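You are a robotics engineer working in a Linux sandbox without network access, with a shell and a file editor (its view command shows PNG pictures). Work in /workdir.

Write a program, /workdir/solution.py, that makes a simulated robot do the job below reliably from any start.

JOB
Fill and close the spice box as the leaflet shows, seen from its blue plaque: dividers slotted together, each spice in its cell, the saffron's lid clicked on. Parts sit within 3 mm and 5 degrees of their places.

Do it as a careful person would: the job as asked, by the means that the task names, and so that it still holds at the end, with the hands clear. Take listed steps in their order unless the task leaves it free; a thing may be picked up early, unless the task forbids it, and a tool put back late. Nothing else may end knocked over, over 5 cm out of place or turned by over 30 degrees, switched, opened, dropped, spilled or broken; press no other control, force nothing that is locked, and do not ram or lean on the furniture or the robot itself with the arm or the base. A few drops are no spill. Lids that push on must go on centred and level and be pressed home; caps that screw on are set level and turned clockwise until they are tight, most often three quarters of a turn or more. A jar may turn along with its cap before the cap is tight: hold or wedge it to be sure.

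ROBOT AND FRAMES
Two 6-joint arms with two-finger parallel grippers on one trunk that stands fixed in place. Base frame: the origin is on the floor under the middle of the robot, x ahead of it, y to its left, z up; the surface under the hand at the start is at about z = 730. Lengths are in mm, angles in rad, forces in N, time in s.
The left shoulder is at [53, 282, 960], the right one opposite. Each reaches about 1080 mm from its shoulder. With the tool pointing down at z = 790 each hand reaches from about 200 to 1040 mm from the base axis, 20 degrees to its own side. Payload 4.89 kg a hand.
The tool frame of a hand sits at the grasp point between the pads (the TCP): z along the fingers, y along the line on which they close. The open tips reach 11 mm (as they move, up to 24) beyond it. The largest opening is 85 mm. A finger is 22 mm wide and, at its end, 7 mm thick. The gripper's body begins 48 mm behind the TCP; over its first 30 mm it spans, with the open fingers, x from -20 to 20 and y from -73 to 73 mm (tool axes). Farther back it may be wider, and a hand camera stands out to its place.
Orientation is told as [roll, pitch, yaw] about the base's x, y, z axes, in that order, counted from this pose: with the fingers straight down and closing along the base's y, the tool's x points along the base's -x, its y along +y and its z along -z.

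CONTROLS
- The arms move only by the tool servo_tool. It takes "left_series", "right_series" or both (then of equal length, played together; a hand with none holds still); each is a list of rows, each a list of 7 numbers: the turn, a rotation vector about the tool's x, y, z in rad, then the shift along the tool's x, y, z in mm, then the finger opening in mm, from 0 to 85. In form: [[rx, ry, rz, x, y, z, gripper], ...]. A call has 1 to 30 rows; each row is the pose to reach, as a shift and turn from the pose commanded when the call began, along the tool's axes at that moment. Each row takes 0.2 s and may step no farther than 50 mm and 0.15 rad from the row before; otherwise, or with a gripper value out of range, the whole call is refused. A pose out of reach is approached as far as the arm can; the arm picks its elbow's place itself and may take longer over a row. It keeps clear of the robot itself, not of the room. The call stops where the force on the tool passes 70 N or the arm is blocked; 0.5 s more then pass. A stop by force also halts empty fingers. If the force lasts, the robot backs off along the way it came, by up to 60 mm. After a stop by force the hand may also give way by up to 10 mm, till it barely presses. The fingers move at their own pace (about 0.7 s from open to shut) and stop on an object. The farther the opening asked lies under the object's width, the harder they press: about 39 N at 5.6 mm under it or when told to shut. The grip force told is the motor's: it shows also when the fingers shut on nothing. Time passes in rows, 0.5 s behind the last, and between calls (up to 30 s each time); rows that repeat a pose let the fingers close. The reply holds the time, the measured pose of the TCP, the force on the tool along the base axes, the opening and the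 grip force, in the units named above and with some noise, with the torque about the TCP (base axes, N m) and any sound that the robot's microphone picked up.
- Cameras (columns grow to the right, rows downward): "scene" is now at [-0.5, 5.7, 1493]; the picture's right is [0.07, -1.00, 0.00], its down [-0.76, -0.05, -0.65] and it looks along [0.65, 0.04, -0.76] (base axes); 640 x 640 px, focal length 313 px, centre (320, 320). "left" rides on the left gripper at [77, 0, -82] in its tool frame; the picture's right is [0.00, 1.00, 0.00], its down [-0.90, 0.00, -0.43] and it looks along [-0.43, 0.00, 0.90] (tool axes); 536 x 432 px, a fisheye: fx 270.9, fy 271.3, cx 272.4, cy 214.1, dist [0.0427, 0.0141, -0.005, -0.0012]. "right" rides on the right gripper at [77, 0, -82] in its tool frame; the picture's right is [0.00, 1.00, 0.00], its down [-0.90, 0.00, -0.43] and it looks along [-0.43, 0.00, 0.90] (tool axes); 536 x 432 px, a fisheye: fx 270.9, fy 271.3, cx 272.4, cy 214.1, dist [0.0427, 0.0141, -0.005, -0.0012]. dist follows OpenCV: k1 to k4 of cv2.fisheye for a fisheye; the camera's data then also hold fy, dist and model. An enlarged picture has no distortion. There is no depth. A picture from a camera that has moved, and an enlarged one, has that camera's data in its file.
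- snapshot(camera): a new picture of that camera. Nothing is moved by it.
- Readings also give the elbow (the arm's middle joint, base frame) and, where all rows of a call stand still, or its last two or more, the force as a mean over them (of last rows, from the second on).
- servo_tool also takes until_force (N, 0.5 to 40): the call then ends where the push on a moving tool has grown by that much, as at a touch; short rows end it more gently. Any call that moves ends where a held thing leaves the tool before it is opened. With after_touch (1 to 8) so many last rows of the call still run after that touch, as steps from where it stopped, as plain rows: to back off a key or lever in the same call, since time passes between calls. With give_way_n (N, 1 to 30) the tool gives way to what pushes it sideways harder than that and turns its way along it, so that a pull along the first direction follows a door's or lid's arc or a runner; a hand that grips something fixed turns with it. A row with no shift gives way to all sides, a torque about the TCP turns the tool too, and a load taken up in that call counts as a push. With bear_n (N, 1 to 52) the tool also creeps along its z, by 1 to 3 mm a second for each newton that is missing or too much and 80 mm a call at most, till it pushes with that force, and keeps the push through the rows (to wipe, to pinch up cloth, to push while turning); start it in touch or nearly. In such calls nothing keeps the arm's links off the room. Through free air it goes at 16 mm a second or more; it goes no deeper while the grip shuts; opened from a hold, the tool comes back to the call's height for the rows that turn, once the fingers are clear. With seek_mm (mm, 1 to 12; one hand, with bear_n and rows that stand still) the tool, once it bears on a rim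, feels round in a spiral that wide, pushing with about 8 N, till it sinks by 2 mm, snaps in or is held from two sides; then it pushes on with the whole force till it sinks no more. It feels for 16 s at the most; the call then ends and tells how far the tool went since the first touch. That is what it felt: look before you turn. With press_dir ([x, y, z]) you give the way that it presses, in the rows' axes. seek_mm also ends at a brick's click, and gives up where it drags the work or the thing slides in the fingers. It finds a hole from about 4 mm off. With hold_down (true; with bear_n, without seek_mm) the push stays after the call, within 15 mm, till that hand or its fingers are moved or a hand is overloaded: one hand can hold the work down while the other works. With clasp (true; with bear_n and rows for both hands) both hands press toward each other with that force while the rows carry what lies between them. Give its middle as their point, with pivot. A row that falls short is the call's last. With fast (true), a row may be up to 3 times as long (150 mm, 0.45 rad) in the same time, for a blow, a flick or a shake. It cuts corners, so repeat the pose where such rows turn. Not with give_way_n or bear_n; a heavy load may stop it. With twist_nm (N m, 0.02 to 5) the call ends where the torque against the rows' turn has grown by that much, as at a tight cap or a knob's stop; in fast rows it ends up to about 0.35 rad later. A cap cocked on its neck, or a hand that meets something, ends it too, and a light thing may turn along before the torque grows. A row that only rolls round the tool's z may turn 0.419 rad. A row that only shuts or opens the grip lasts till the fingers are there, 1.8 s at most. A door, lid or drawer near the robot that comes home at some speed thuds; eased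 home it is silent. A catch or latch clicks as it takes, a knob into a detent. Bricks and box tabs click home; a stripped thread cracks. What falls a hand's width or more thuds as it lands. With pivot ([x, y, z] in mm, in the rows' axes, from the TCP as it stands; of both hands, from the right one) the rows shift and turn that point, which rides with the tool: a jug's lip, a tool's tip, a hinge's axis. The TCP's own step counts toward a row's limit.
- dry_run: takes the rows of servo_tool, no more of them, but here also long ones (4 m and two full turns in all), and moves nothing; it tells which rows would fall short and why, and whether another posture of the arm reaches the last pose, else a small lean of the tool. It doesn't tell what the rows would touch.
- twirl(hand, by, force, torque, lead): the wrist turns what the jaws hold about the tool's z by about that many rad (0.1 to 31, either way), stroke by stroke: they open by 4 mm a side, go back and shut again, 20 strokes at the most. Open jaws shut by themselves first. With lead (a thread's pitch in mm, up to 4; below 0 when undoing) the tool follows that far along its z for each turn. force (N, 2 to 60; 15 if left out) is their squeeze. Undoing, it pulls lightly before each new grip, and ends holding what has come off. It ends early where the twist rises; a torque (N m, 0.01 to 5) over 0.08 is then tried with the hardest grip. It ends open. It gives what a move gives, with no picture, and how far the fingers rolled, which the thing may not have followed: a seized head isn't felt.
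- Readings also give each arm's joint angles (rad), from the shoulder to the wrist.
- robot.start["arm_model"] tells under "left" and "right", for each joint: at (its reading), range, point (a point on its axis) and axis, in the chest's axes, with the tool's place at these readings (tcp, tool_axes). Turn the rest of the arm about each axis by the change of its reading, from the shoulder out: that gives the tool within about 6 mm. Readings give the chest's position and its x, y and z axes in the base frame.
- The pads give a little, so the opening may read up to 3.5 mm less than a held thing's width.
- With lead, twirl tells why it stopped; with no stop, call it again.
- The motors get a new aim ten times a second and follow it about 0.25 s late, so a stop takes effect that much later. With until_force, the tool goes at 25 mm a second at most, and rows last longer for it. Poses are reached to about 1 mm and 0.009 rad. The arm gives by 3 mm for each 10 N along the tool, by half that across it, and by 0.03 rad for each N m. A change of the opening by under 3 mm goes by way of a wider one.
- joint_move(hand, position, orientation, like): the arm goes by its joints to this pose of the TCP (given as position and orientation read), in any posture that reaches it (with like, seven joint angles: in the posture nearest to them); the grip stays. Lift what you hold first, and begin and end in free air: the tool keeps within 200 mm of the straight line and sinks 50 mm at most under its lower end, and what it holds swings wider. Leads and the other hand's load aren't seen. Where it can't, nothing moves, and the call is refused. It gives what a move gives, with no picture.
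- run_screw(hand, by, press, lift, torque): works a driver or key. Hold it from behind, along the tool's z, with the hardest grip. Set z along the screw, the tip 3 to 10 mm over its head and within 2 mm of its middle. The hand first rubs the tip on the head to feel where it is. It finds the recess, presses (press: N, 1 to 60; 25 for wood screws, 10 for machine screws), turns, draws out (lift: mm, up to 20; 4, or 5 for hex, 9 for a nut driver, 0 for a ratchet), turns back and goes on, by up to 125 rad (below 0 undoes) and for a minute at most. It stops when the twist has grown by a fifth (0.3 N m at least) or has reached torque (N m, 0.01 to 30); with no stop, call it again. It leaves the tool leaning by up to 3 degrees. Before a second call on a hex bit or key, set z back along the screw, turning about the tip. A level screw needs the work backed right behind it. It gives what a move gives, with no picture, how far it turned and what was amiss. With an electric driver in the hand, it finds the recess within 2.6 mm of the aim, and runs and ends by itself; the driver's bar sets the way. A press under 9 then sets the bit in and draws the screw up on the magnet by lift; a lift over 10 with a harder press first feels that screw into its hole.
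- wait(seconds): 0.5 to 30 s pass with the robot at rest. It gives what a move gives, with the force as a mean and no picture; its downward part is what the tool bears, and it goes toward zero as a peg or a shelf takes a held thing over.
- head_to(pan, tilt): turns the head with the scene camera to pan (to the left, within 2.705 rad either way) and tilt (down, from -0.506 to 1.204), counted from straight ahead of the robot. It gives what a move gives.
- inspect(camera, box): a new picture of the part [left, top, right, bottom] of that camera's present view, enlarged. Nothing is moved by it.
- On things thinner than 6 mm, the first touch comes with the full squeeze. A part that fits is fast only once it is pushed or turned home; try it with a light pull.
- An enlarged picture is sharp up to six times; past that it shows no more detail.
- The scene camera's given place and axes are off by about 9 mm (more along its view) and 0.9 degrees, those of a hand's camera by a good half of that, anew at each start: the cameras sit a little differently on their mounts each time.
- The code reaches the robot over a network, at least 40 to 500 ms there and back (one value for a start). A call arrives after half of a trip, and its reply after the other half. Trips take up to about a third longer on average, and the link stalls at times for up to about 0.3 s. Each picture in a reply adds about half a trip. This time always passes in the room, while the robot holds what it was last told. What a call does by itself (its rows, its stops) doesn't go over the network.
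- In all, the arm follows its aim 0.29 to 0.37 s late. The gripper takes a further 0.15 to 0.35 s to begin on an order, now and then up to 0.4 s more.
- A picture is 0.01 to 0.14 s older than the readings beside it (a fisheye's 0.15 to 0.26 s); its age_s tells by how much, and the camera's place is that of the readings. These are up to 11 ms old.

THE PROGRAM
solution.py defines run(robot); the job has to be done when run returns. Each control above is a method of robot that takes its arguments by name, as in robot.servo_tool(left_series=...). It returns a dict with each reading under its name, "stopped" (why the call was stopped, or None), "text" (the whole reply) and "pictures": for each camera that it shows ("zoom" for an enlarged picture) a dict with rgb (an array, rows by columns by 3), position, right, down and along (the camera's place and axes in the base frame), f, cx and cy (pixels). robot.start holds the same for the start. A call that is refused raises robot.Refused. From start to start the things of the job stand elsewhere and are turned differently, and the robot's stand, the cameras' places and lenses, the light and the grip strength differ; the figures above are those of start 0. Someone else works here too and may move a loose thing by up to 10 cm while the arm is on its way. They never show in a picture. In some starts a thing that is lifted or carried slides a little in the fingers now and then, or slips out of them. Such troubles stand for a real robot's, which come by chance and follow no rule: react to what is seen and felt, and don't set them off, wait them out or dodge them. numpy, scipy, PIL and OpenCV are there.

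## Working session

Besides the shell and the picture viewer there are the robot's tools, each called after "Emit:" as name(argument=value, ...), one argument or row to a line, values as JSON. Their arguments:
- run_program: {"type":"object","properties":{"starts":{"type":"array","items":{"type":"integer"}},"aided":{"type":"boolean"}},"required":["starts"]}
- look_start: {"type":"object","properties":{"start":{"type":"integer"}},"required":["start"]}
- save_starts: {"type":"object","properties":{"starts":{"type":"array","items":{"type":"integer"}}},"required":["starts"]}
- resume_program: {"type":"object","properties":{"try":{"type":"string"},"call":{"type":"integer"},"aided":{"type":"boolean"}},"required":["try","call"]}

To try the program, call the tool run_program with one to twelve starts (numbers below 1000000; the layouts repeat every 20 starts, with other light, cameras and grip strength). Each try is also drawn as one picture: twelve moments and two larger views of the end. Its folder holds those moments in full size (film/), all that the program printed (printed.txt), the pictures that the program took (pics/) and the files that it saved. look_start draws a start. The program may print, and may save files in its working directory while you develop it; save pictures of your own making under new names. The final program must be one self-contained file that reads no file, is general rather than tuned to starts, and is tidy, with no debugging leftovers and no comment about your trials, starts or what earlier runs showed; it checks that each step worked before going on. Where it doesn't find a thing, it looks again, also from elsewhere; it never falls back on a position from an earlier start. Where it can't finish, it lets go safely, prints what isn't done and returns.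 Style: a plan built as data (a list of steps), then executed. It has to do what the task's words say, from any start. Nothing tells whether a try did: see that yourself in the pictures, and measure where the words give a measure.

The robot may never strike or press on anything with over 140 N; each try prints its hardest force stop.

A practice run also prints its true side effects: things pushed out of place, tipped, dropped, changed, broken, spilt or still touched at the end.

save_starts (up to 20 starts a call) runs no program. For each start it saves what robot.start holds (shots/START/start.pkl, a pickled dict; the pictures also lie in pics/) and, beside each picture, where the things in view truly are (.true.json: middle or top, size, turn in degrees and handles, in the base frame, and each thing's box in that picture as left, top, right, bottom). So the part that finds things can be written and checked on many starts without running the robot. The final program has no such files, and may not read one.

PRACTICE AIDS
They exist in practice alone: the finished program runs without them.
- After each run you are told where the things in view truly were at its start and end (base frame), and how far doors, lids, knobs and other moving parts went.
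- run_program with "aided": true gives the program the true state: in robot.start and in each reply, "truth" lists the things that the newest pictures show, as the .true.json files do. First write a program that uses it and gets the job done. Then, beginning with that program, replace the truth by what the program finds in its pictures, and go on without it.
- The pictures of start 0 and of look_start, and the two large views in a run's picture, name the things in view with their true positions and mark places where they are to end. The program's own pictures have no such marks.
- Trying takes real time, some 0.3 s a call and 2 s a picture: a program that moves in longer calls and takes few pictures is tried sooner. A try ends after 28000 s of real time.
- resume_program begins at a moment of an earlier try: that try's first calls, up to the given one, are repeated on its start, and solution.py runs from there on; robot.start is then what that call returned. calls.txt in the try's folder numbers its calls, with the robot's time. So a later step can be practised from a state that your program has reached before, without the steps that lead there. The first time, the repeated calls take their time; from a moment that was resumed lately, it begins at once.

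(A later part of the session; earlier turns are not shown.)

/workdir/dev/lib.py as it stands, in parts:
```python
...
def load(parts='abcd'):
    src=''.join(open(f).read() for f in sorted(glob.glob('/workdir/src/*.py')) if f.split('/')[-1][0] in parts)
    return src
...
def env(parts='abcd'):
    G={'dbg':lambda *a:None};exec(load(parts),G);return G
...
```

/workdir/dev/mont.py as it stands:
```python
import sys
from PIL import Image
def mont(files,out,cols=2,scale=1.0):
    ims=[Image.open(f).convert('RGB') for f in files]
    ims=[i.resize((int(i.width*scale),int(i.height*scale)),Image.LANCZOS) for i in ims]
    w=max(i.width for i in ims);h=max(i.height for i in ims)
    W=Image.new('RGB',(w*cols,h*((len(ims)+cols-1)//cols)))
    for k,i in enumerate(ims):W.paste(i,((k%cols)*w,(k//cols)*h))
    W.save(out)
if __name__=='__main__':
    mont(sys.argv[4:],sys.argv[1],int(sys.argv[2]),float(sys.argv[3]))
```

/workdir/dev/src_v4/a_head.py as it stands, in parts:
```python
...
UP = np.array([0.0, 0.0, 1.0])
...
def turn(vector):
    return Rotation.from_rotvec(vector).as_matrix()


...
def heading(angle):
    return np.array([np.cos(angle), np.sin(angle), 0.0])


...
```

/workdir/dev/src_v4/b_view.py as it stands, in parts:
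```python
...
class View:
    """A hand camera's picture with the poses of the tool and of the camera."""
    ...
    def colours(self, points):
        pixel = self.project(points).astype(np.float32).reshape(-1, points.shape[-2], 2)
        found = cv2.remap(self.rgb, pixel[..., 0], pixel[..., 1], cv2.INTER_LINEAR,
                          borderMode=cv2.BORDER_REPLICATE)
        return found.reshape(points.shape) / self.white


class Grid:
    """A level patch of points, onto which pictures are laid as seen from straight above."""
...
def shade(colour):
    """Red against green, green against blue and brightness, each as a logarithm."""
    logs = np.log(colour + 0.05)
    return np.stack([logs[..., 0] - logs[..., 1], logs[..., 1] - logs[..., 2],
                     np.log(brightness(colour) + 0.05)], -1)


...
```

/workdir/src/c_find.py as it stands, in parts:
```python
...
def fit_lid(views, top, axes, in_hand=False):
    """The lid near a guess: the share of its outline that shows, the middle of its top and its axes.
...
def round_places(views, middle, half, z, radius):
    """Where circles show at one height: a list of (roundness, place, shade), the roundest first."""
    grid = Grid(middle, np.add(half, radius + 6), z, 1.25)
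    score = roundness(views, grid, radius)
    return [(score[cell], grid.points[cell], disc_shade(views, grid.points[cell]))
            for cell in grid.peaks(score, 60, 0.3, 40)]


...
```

View /workdir/runs/030_start87/film.png

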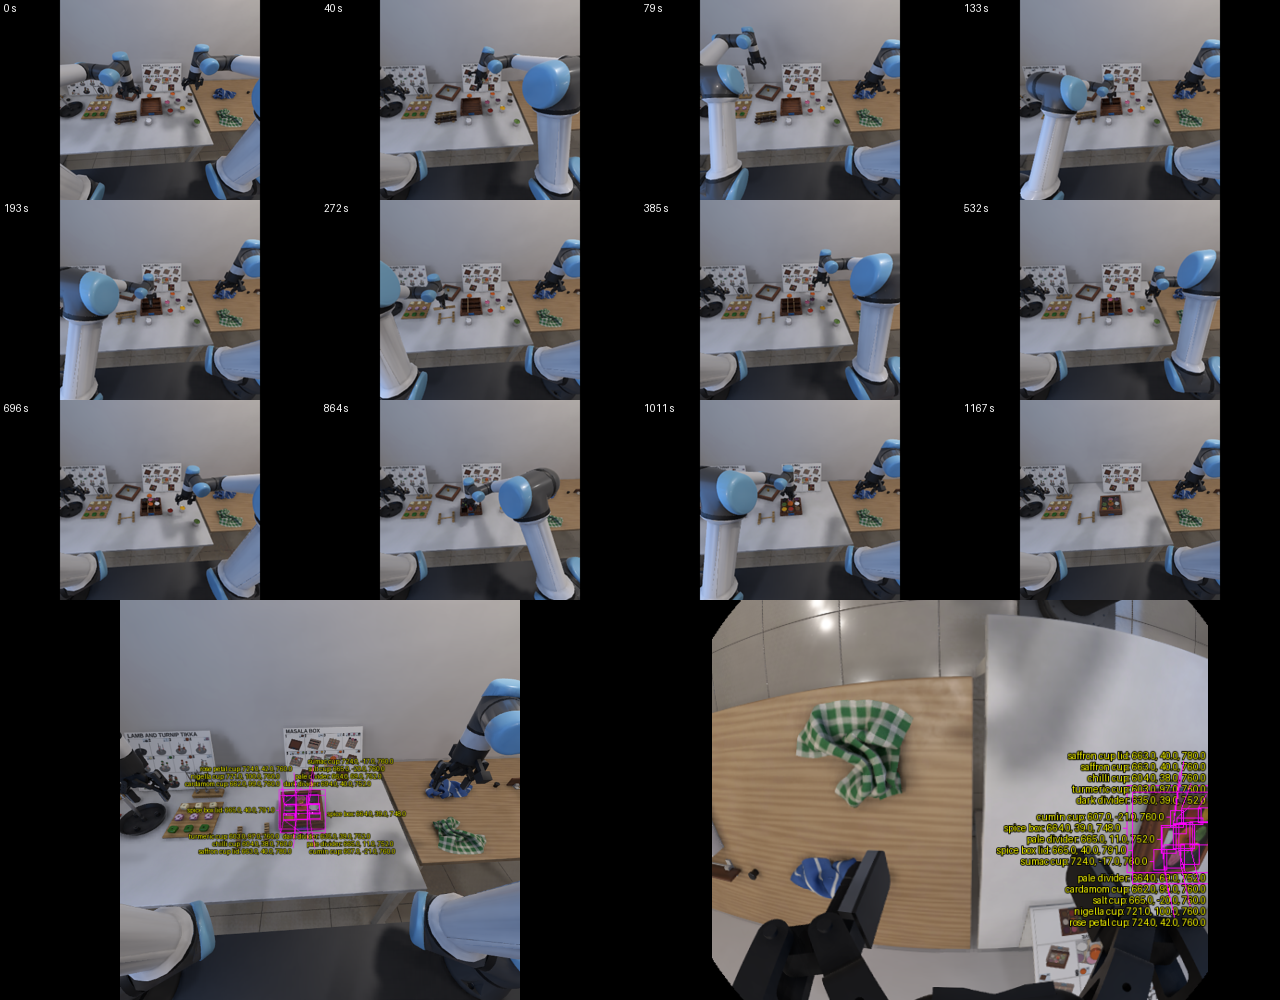

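```bash
cd /workdir && ls runs/030_start84/pics | grep png | sort -n | tail -12; python3 - <<'E'
import glob,sys
sys.path.insert(0,'dev')
from mont import mont
fs=sorted(glob.glob('runs/030_start84/pics/*_left.png'),key=lambda f:int(f.split('/')[-1].split('_')[0]))[-6:]
mont(fs,'tmp/m.png',3,1.0)
E
grep -hE 'DROP|lid|TROUBLE' runs/024_start62/dbg.txt | tail -40 | cut -c1-170
```

```text
560_zoom.png
561_zoom.png
562_zoom.png
563_zoom.png
564_zoom.png
565_zoom.png
567_left.png
569_left.png
571_left.png
579_left.png
595_left.png
597_left.png
#36 STEP find the rack and the lid 0
#74 TROUBLE the part slipped out of the fingers 
#277 TROUBLE the part slipped out of the fingers 
#306 TROUBLE the part slipped out of the fingers 
#343 TROUBLE the nigella is not to be seen 
#368 TROUBLE the nigella is not to be seen 
```

View /workdir/tmp/m.png

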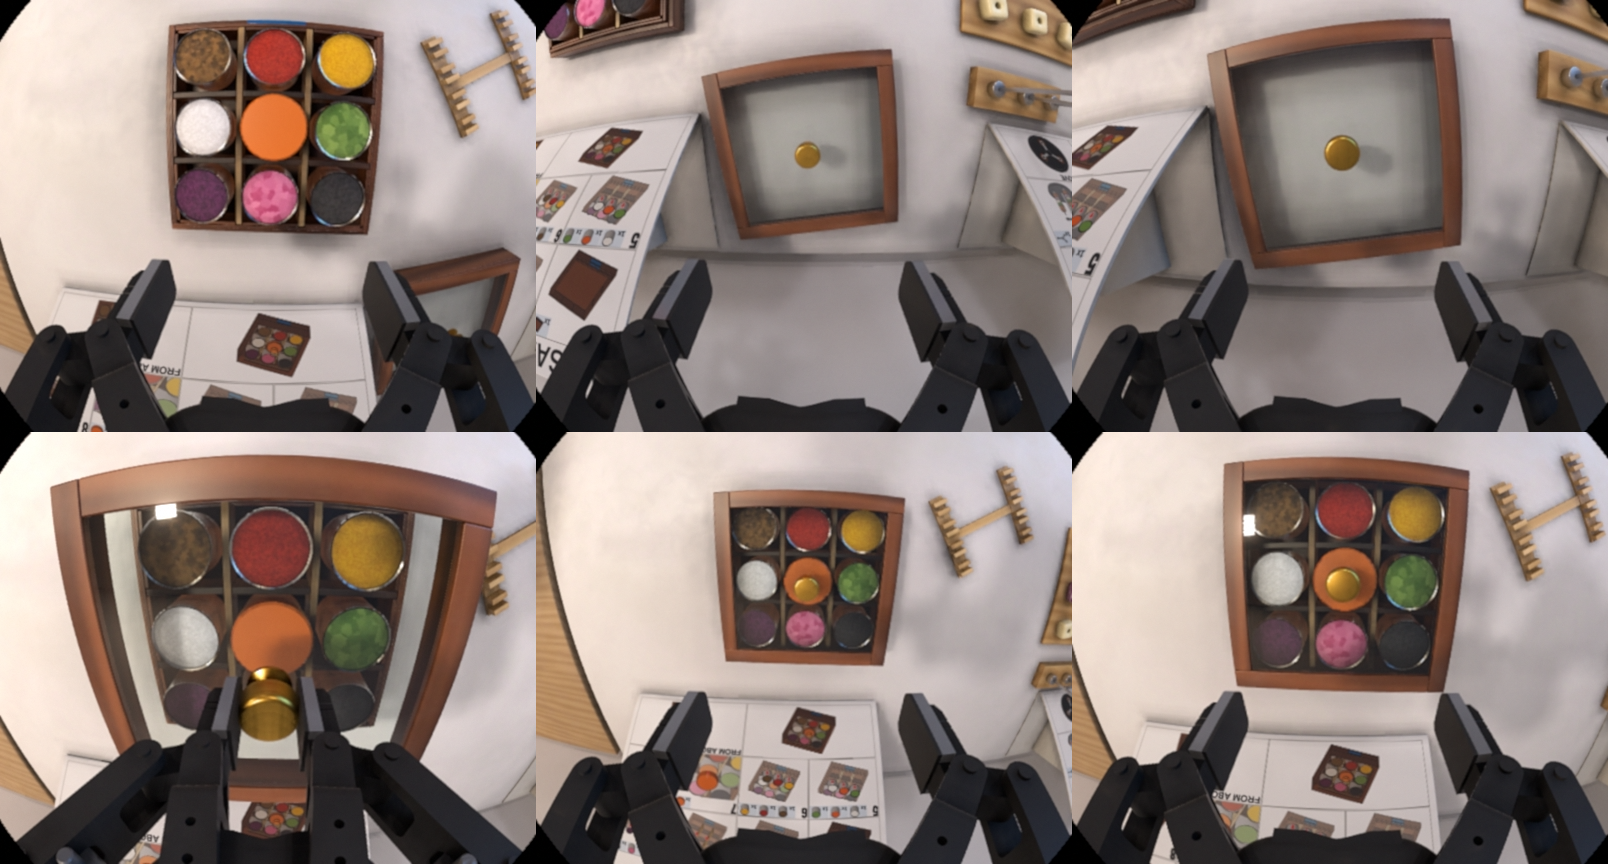

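```bash
cd /workdir && python3 - <<'E'
import json
j=json.load(open('shots/0/pics/000_scene.true.json'))
things=j if isinstance(j,list) else j.get('things',j)
print([t for t in things if t['name']=='spice box lid'])
E
grep -hE 'DROP|  lid|TROUBLE|find_square' runs/024_start60/dbg.txt runs/024_start70/dbg.txt | cut -c1-150 | tail -50; grep -n "STEP close\|STEP centre\|calibrate\|survey" runs/029_start61/dbg.txt runs/029_start64/dbg.txt runs/026_start7[2-7]/dbg.txt | cut -c1-210
```

```text
[{'name': 'spice box lid', 'centre': [810.0, 358.0, 761.0], 'size': [199.0, 199.0, 62.0], 'yaw': -87.0, 'tilt': 0, 'foot_top_z': [730.0, 792.0], 'handles': [[810.0, 358.0, 786.0]], 'box': [200, 258, 268, 304]}]
#595 TROUBLE lost 
#601    lid [0.371 22.08 1.269 -0.0343 0.0033 -0.0925] 0.44
#601    find_square True [623.05 335.11 760.70] 0.99
#601    lid [-0.280 0.906 0.173 0.0030 -0.0005 0.0186] 1.00
#618    lid [-0.0256 -0.0978 -0.119 0.0044 0.0028 0.0003] 1.00
#626    lid [0.152 -0.667 0.511 -0.0001 -0.0038 -0.0007] 1.00
#641    lid [-0.614 -0.0835 -0.948 0.0015 -0.0009 -0.0012] 1.00
#645    lid [0.108 -0.210 0.289 0.0014 -0.0003 -0.0002] 1.00
#653    lid [0.156 -0.263 0.359 -0.0002 0.0003 0.0032] 0.97
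#666    lid [-0.366 1.257 0.130 -0.0005 0.0023 -0.0061] 0.99
#674 DROP lid 0.60
#674 TROUBLE lost 
#680    lid [2.627 1.603 11.17 -0.149 -0.197 0.0165] 0.06
#680    find_square True [522.81 331.02 760.70] 0.80
#680    lid [-4.54 0.0536 8.95 -0.0209 -0.0617 0.0105] 0.80
#697    lid [0.0769 -0.257 -0.513 0.0687 -0.0174 0.0011] 0.85
#705    lid [-0.336 -0.547 0.131 -0.0000 -0.0008 0.0002] 1.00
#721    lid [-0.356 -0.0273 -0.701 0.0001 -0.0001 0.0035] 1.00
#725    lid [-0.0612 -0.0859 -0.282 0.0007 -0.0013 0.0004] 1.00
#734    lid [0.213 0.0553 0.556 0.0002 0.0007 -0.0002] 0.94
#748    lid [0.0727 -0.167 -0.0169 -0.0001 0.0029 -0.0036] 0.98
#756 DROP lid 0.75
#756 TROUBLE lost 
#762    lid [1.426 1.848 11.64 -0.0058 0.175 -0.209] 0.05
#762    find_square True [523.86 270.17 760.70] 0.59
#762    lid [-8.25 13.47 6.54 -0.272 -0.188 -0.0488] 0.57
#762 TROUBLE the lid is not to be seen 
#768    lid [12.45 -1.331 10.92 -0.0122 0.0954 -0.131] 0.04
#768    find_square True [523.86 270.17 760.70] 0.59
#768    lid [-8.00 12.56 6.50 -0.271 -0.176 -0.0501] 0.55
#768 TROUBLE the lid is not to be seen 
#774    lid [1.261 -0.0207 11.38 0.0091 0.247 -0.238] 0.04
#774    find_square True [523.86 270.17 760.70] 0.58
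#774    lid [-10.75 2.247 26.93 -0.259 -0.0101 -0.0701] 0.82
#778    lid [-0.102 0.0269 -0.306 -0.262 -0.0174 -0.0043] 0.81
#787    lid [0.269 -0.472 0.352 -0.0004 -0.0060 -0.0011] 0.97
#812    lid [-0.307 -0.463 0.142 -0.0007 0.0030 0.0001] 0.98
#821    lid [-0.253 -0.140 0.159 0.0002 -0.0009 0.0013] 1.00
#837    lid [0.0865 -0.791 -0.841 -0.0007 0.0005 -0.0030] 1.00
#841    lid [-0.0357 -0.0815 0.127 0.0020 -0.0010 0.0004] 1.00
#850    lid [0.429 -0.397 0.221 -0.0003 0.0006 0.0013] 0.96
#863    lid [0.978 1.292 0.0269 -0.0008 0.0032 -0.0038] 0.98
#872 DROP lid 1.00
#872 TROUBLE lost 
#878    lid [-1.920 13.49 9.29 -0.356 -0.0146 0.140] 0.28
#878 TROUBLE the lid is not to be seen 
#884    lid [-1.250 1.427 2.112 -0.0981 0.0021 0.143] 0.26
#884 TROUBLE the lid is not to be seen 
#890    lid [-1.718 15.38 11.80 -0.395 -0.0196 0.142] 0.28
#890 TROUBLE the lid is not to be seen 
runs/029_start61/dbg.txt:17:#20 calibrate right [658.33 77.82 0.0771 1.007 0.261 3.440 0.0049 0.0015 0.0008 -2.201] (1.00, 1.00, 1.00, 1.00, 1.00, 0.99)
runs/029_start61/dbg.txt:30:#36 calibrate left [657.91 77.18 0.0775 -1.816 0.835 -3.690 -0.0100 0.0037 -0.0025 -0.799] (1.00, 0.99, 1.00, 1.00, 1.00, 0.98)
runs/029_start61/dbg.txt:36:#42 survey [646.00 332.00 -0.314] [865.00 354.00 768.80 1.414]
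runs/029_start61/dbg.txt:1318:#1359 STEP centre the cups 0
runs/029_start61/dbg.txt:1389:#1409 STEP close the box 0
runs/029_start64/dbg.txt:17:#20 calibrate right [572.69 116.84 -0.0259 -4.62 -2.682 3.003 -0.0025 0.0077 -0.0035 -1.273] (0.99, 0.98, 1.00, 1.00, 0.93, 1.00)
runs/029_start64/dbg.txt:30:#36 calibrate left [573.53 116.21 -0.0227 -4.30 1.211 0.750 0.0014 0.0164 0.0074 -0.504] (0.99, 0.98, 1.00, 1.00, 1.00, 0.98)
runs/029_start64/dbg.txt:36:#42 survey [484.00 360.00 0.576] [820.00 360.00 768.80 0.157]
runs/029_start64/dbg.txt:1146:#1182 STEP centre the cups 0
runs/029_start64/dbg.txt:1203:#1219 STEP close the box 0
runs/026_start72/dbg.txt:17:#20 calibrate right [709.37 135.99 -0.193 7.00 2.958 -1.014 -0.0079 0.0057 0.0039 -1.968] (1.00, 0.99, 1.00, 1.00, 0.94, 1.00)
runs/026_start72/dbg.txt:30:#36 calibrate left [710.05 135.96 -0.188 -2.949 -4.85 -6.89 0.0016 0.0100 0.0060 -0.0255] (1.00, 0.98, 1.00, 1.00, 1.00, 1.00)
runs/026_start72/dbg.txt:36:#42 survey [552.00 386.00 0.209] [799.00 405.00 768.80 0.0524]
runs/026_start72/dbg.txt:558:#500 STEP centre the cups 0
runs/026_start72/dbg.txt:580:#512 STEP close the box 0
runs/026_start73/dbg.txt:15:#18 calibrate right [732.56 182.35 -0.117 2.033 -0.555 -2.946 0.0009 0.0016 -0.0033 -1.888] (1.00, 1.00, 1.00, 1.00, 1.00, 1.00)
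runs/026_start73/dbg.txt:28:#34 calibrate left [732.82 181.26 -0.118 0.429 -0.652 -6.85 -0.0007 0.0076 -0.0117 -0.162] (1.00, 1.00, 1.00, 1.00, 1.00, 0.99)
runs/026_start73/dbg.txt:34:#40 survey [692.00 468.00 0.628] [910.00 426.00 768.80 1.518]
runs/026_start73/dbg.txt:562:#509 STEP centre the cups 0
runs/026_start73/dbg.txt:584:#521 STEP close the box 0
runs/026_start73/dbg.txt:600:#535 STEP close the box 1
runs/026_start74/dbg.txt:17:#20 calibrate right [656.42 -6.93 0.0458 -0.630 0.981 -9.61 -0.0010 -0.0036 0.0087 -1.951] (1.00, 0.93, 0.97, 0.98, 0.99, 0.97)
runs/026_start74/dbg.txt:30:#36 calibrate left [656.39 -7.99 0.0441 -4.87 -3.145 0.286 0.0005 0.0145 -0.0021 0.277] (1.00, 0.98, 1.00, 1.00, 1.00, 0.98)
runs/026_start74/dbg.txt:36:#42 survey [648.00 230.00 0.105] [841.00 225.00 768.80 1.414]
runs/026_start74/dbg.txt:547:#491 STEP centre the cups 0
runs/026_start74/dbg.txt:570:#504 STEP close the box 0
runs/026_start75/dbg.txt:17:#20 calibrate right [557.23 85.54 -3.005 -2.297 -0.228 8.63 0.0075 -0.0031 -0.0087 -1.970] (1.00, 1.00, 1.00, 1.00, 1.00, 1.00)
runs/026_start75/dbg.txt:30:#36 calibrate left [557.24 86.63 -3.005 -0.236 1.224 -0.681 0.0009 0.0125 0.0100 0.0641] (1.00, 0.99, 1.00, 1.00, 1.00, 1.00)
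runs/026_start75/dbg.txt:36:#42 survey [588.00 342.00 -0.0524] [841.00 327.00 768.80 0.314]
runs/026_start75/dbg.txt:576:#521 STEP centre the cups 0
runs/026_start75/dbg.txt:643:#567 STEP close the box 0
runs/026_start76/dbg.txt:17:#20 calibrate right [721.23 69.29 -0.0010 -4.20 4.31 -0.562 -0.0012 0.0005 0.0014 -1.395] (1.00, 0.97, 0.97, 0.98, 0.94, 0.96)
runs/026_start76/dbg.txt:30:#36 calibrate left [720.88 70.12 0.0011 -0.332 3.977 0.734 0.0005 0.0028 0.0067 -0.326] (0.99, 0.96, 1.00, 0.99, 1.00, 0.94)
runs/026_start76/dbg.txt:36:#42 survey [654.00 312.00 0.209] [910.00 336.00 768.80 0.576]
runs/026_start76/dbg.txt:571:#517 STEP centre the cups 0
runs/026_start76/dbg.txt:642:#567 STEP close the box 0
runs/026_start77/dbg.txt:17:#20 calibrate right [669.63 194.88 0.0206 -0.365 -3.270 -5.29 -0.0088 0.0051 0.0070 -1.214] (0.88, 0.93, 0.90, 0.95, 0.94, 0.97)
runs/026_start77/dbg.txt:30:#36 calibrate left [670.43 195.01 0.0242 0.570 -4.86 -7.94 0.0051 0.0068 -0.0011 0.290] (0.98, 0.96, 1.00, 0.99, 0.93, 0.98)
runs/026_start77/dbg.txt:36:#42 survey [558.00 432.00 0.0524] [811.00 429.00 768.80 0.105]
runs/026_start77/dbg.txt:560:#503 STEP centre the cups 0
runs/026_start77/dbg.txt:615:#538 STEP close the box 0
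```

```bash
cd /workdir && python3 - <<'E'
import sys,json;sys.path.insert(0,'dev')
from lib import *
G=env();globals().update({k:v for k,v in G.items() if k not in('dbg',)})
for s in range(84,94):
    fs=sorted(glob.glob(f'runs/030_start{s}/pics/*_left.png'),key=lambda f:int(f.split('/')[-1].split('_')[0]))
    vs=[]
    for f in fs[-2:]:
        p=json.load(open(f[:-3]+'json'));p['rgb']=cv2.imread(f)[...,::-1].copy()
        vs.append(View(p,85.0,np.zeros(7)))
    mid=vs[1].at+[30,0,0]
    best=max(((sc,pl,sh) for z in range(800,845,4) for sc,pl,sh in round_places(vs[1:],mid,30,z,13.25)),key=lambda t:t[0])
    knob=best[1]
    fit=max((fit_lid(vs[1:],knob-23.2*UP,turn(y*UP)) for y in np.arange(-0.8,0.8,0.15)),key=lambda f:f[0])
    _,top,axes=fit
    r=np.arange(70,104,0.25);prof=0;sh=[]
    for k in range(4):
        n,t=axes@heading(k*np.pi/2),axes@heading((k+1)*np.pi/2)
        P=top+r[:,None,None]*n+np.linspace(-60,60,30)[:,None]*t
        c=vs[1].colours(P);prof=prof+np.linalg.norm(np.gradient(np.sqrt(c),axis=0),axis=-1).mean(1)
        sh.append(np.median(shade(c[80:100].reshape(-1,3)),0))
    print(s,round(best[0],2),knob[2],'knob',shade(np.median(vs[1].colours(Grid(knob,7,knob[2],2.0).points).reshape(-1,3),0)),best[2],'inner',r[prof[:80].argmax()],'outer',r[90+prof[90:].argmax()],round(fit[0],2),np.min(sh,0),np.max(sh,0))
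E
```

```text
84 0.65 808.0 knob [ 0.25  0.8  -0.68] [ 0.25  0.73 -0.72] inner 82.25 outer 99.25 1.0 [ 0.24  0.14 -0.92] [ 0.39  0.27 -0.59]
85 0.7 808.0 knob [ 0.22  0.78 -0.8 ] [ 0.25  0.71 -0.83] inner 82.25 outer 99.25 1.0 [ 0.27  0.16 -1.04] [ 0.41  0.28 -0.59]
86 0.73 808.0 knob [ 0.26  0.84 -0.68] [ 0.25  0.76 -0.73] inner 82.25 outer 99.25 1.0 [ 0.23  0.15 -0.91] [ 0.39  0.27 -0.48]
87 0.67 840.0 knob [ 0.23  0.78 -0.72] [ 0.32  0.66 -0.7 ] inner 82.5 outer 99.0 1.0 [ 0.27  0.16 -1.01] [ 0.39  0.25 -0.49]
88 0.66 844.0 knob [ 0.29  0.78 -0.85] [ 0.36  0.66 -0.81] inner 82.25 outer 99.0 1.0 [ 0.29  0.19 -1.06] [ 0.39  0.27 -0.68]
89 0.74 844.0 knob [-0.04  0.01 -0.12] [-0.04  0.01 -0.15] inner 83.75 outer 99.0 0.78 [ 0.02  0.01 -1.09] [ 0.52  0.23 -0.59]
90 0.68 808.0 knob [ 0.23  0.8  -0.72] [ 0.28  0.76 -0.74] inner 82.5 outer 99.25 1.0 [ 0.32  0.15 -1.01] [ 0.38  0.27 -0.58]
91 0.62 828.0 knob [ 0.26  0.84 -0.81] [ 0.28  0.78 -0.8 ] inner 82.25 outer 99.25 1.0 [ 0.25  0.15 -1.07] [ 0.4   0.27 -0.57]
92 0.63 844.0 knob [ 0.25  0.76 -0.77] [ 0.36  0.61 -0.71] inner 82.25 outer 99.25 1.0 [ 0.24  0.15 -0.97] [ 0.37  0.24 -0.56]
93 0.71 820.0 knob [ 0.16  0.71 -1.05] [ 0.19  0.7  -1.02] inner 82.5 outer 99.25 1.0 [ 0.29  0.15 -1.07] [ 0.42  0.3  -0.74]
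```

```bash
cd /workdir && ls -la . src dev && cmp solution.py dev/final_v4.py && echo same && wc -l solution.py src/*.py
```

```text
.:
total 144
drwxr-xr-x   9 agent agent   4096 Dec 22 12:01 .
drwxr-xr-x  22 root  root    4096 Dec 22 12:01 ..
drwxr-xr-x   6 agent agent   4096 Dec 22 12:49 dev
drwxr-xr-x   2 agent agent   4096 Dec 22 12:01 pics
drwxr-xr-x 156 agent agent   4096 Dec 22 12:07 runs
drwxr-xr-x  22 agent agent   4096 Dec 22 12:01 shots
-rw-r--r--   1 agent agent 107440 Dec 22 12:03 solution.py
drwxr-xr-x   2 agent agent   4096 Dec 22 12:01 src
drwxr-xr-x   3 agent agent   4096 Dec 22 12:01 start0
drwxr-xr-x   2 agent agent   4096 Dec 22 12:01 tmp

dev:
total 424
drwxr-xr-x 6 agent agent   4096 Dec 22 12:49 .
drwxr-xr-x 9 agent agent   4096 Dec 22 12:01 ..
-rw-r--r-- 1 agent agent   2529 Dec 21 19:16 ba0.py
-rw-r--r-- 1 agent agent   2725 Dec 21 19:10 base.py
-rw-r--r-- 1 agent agent    428 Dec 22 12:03 build.py
-rw-r--r-- 1 agent agent   1008 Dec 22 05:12 check.py
-rw-r--r-- 1 agent agent   4982 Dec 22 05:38 cupsearch.py
-rw-r--r-- 1 agent agent   1393 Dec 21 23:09 drops.py
-rw-r--r-- 1 agent agent  77347 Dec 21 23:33 fallback_v1.py
-rw-r--r-- 1 agent agent 107440 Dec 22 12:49 final_v4.py
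-rw-r--r-- 1 agent agent   1990 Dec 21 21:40 harness.py
-rw-r--r-- 1 agent agent    513 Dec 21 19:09 leaf.py
-rw-r--r-- 1 agent agent   1997 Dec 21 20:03 lib.py
-rw-r--r-- 1 agent agent    512 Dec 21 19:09 mont.py
-rw-r--r-- 1 agent agent   1743 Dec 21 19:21 rect.py
-rw-r--r-- 1 agent agent    234 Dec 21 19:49 show.py
drwxr-xr-x 2 agent agent   4096 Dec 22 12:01 src_v1
drwxr-xr-x 2 agent agent   4096 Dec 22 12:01 src_v2
drwxr-xr-x 2 agent agent   4096 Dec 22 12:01 src_v3
drwxr-xr-x 2 agent agent   4096 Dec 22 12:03 src_v4
-rw-r--r-- 1 agent agent    703 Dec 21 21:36 t_boxfit.py
-rw-r--r-- 1 agent agent    656 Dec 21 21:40 t_c.py
-rw-r--r-- 1 agent agent   1593 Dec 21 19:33 t_coarse.py
-rw-r--r-- 1 agent agent   1221 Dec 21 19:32 t_col.py
-rw-r--r-- 1 agent agent   1638 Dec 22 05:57 t_cup1.py
-rw-r--r-- 1 agent agent   1107 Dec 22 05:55 t_cup2.py
-rw-r--r-- 1 agent agent    829 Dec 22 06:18 t_cup3.py
-rw-r--r-- 1 agent agent    976 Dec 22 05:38 t_cupcases.py
-rw-r--r-- 1 agent agent   1523 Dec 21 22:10 t_cups.py
-rw-r--r-- 1 agent agent   1129 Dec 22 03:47 t_depth.py
-rw-r--r-- 1 agent agent    946 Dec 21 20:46 t_disc.py
-rw-r--r-- 1 agent agent   1015 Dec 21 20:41 t_div.py
-rw-r--r-- 1 agent agent    812 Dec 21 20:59 t_divcol.py
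-rw-r--r-- 1 agent agent   1853 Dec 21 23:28 t_fall.py
-rw-r--r-- 1 agent agent   1348 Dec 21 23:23 t_fall2.py
-rw-r--r-- 1 agent agent   1062 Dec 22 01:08 t_finger.py
-rw-r--r-- 1 agent agent   1080 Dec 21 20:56 t_gap.py
-rw-r--r-- 1 agent agent    863 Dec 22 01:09 t_grips.py
-rw-r--r-- 1 agent agent   1128 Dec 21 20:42 t_hd.py
-rw-r--r-- 1 agent agent   1308 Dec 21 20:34 t_held.py
-rw-r--r-- 1 agent agent    856 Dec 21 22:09 t_ins.py
-rw-r--r-- 1 agent agent   1040 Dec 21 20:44 t_lid.py
-rw-r--r-- 1 agent agent    818 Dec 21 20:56 t_lid2.py
-rw-r--r-- 1 agent agent    859 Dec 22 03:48 t_lid3.py
-rw-r--r-- 1 agent agent    592 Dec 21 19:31 t_ortho.py
-rw-r--r-- 1 agent agent    471 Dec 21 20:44 t_ortho2.py
-rw-r--r-- 1 agent agent    870 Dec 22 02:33 t_plaque.py
-rw-r--r-- 1 agent agent   1027 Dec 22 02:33 t_plaque2.py
-rw-r--r-- 1 agent agent   1266 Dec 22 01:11 t_push.py
-rw-r--r-- 1 agent agent    957 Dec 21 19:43 t_reach.py
-rw-r--r-- 1 agent agent    840 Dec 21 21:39 t_rim.py
-rw-r--r-- 1 agent agent    878 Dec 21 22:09 t_seg.py
-rw-r--r-- 1 agent agent   1083 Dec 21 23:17 t_slips.py
-rw-r--r-- 1 agent agent    905 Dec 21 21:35 t_trace.py
-rw-r--r-- 1 agent agent   2722 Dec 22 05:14 x_cupdata.py
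-rw-r--r-- 1 agent agent   1791 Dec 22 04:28 x_cupdrop.py
-rw-r--r-- 1 agent agent   2153 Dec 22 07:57 x_cuplive.py
-rw-r--r-- 1 agent agent   3060 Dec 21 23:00 x_drop.py
-rw-r--r-- 1 agent agent   1186 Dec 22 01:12 x_drop2.py
-rw-r--r-- 1 agent agent    812 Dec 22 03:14 x_dry.py
-rw-r--r-- 1 agent agent   1287 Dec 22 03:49 x_lid.py

src:
total 128
drwxr-xr-x 2 agent agent  4096 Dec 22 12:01 .
drwxr-xr-x 9 agent agent  4096 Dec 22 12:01 ..
-rw-r--r-- 1 agent agent  2537 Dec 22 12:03 a_head.py
-rw-r--r-- 1 agent agent  9317 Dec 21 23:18 b_view.py
-rw-r--r-- 1 agent agent 14952 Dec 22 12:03 c_find.py
-rw-r--r-- 1 agent agent 18719 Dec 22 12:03 c_loose.py
-rw-r--r-- 1 agent agent 10630 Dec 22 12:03 c_round.py
-rw-r--r-- 1 agent agent 10225 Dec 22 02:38 d_hand.py
-rw-r--r-- 1 agent agent 43481 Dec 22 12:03 e_job.py
same
  2172 solution.py
    80 src/a_head.py
   196 src/b_view.py
   285 src/c_find.py
   320 src/c_loose.py
   171 src/c_round.py
   223 src/d_hand.py
   929 src/e_job.py
  4376 total
```

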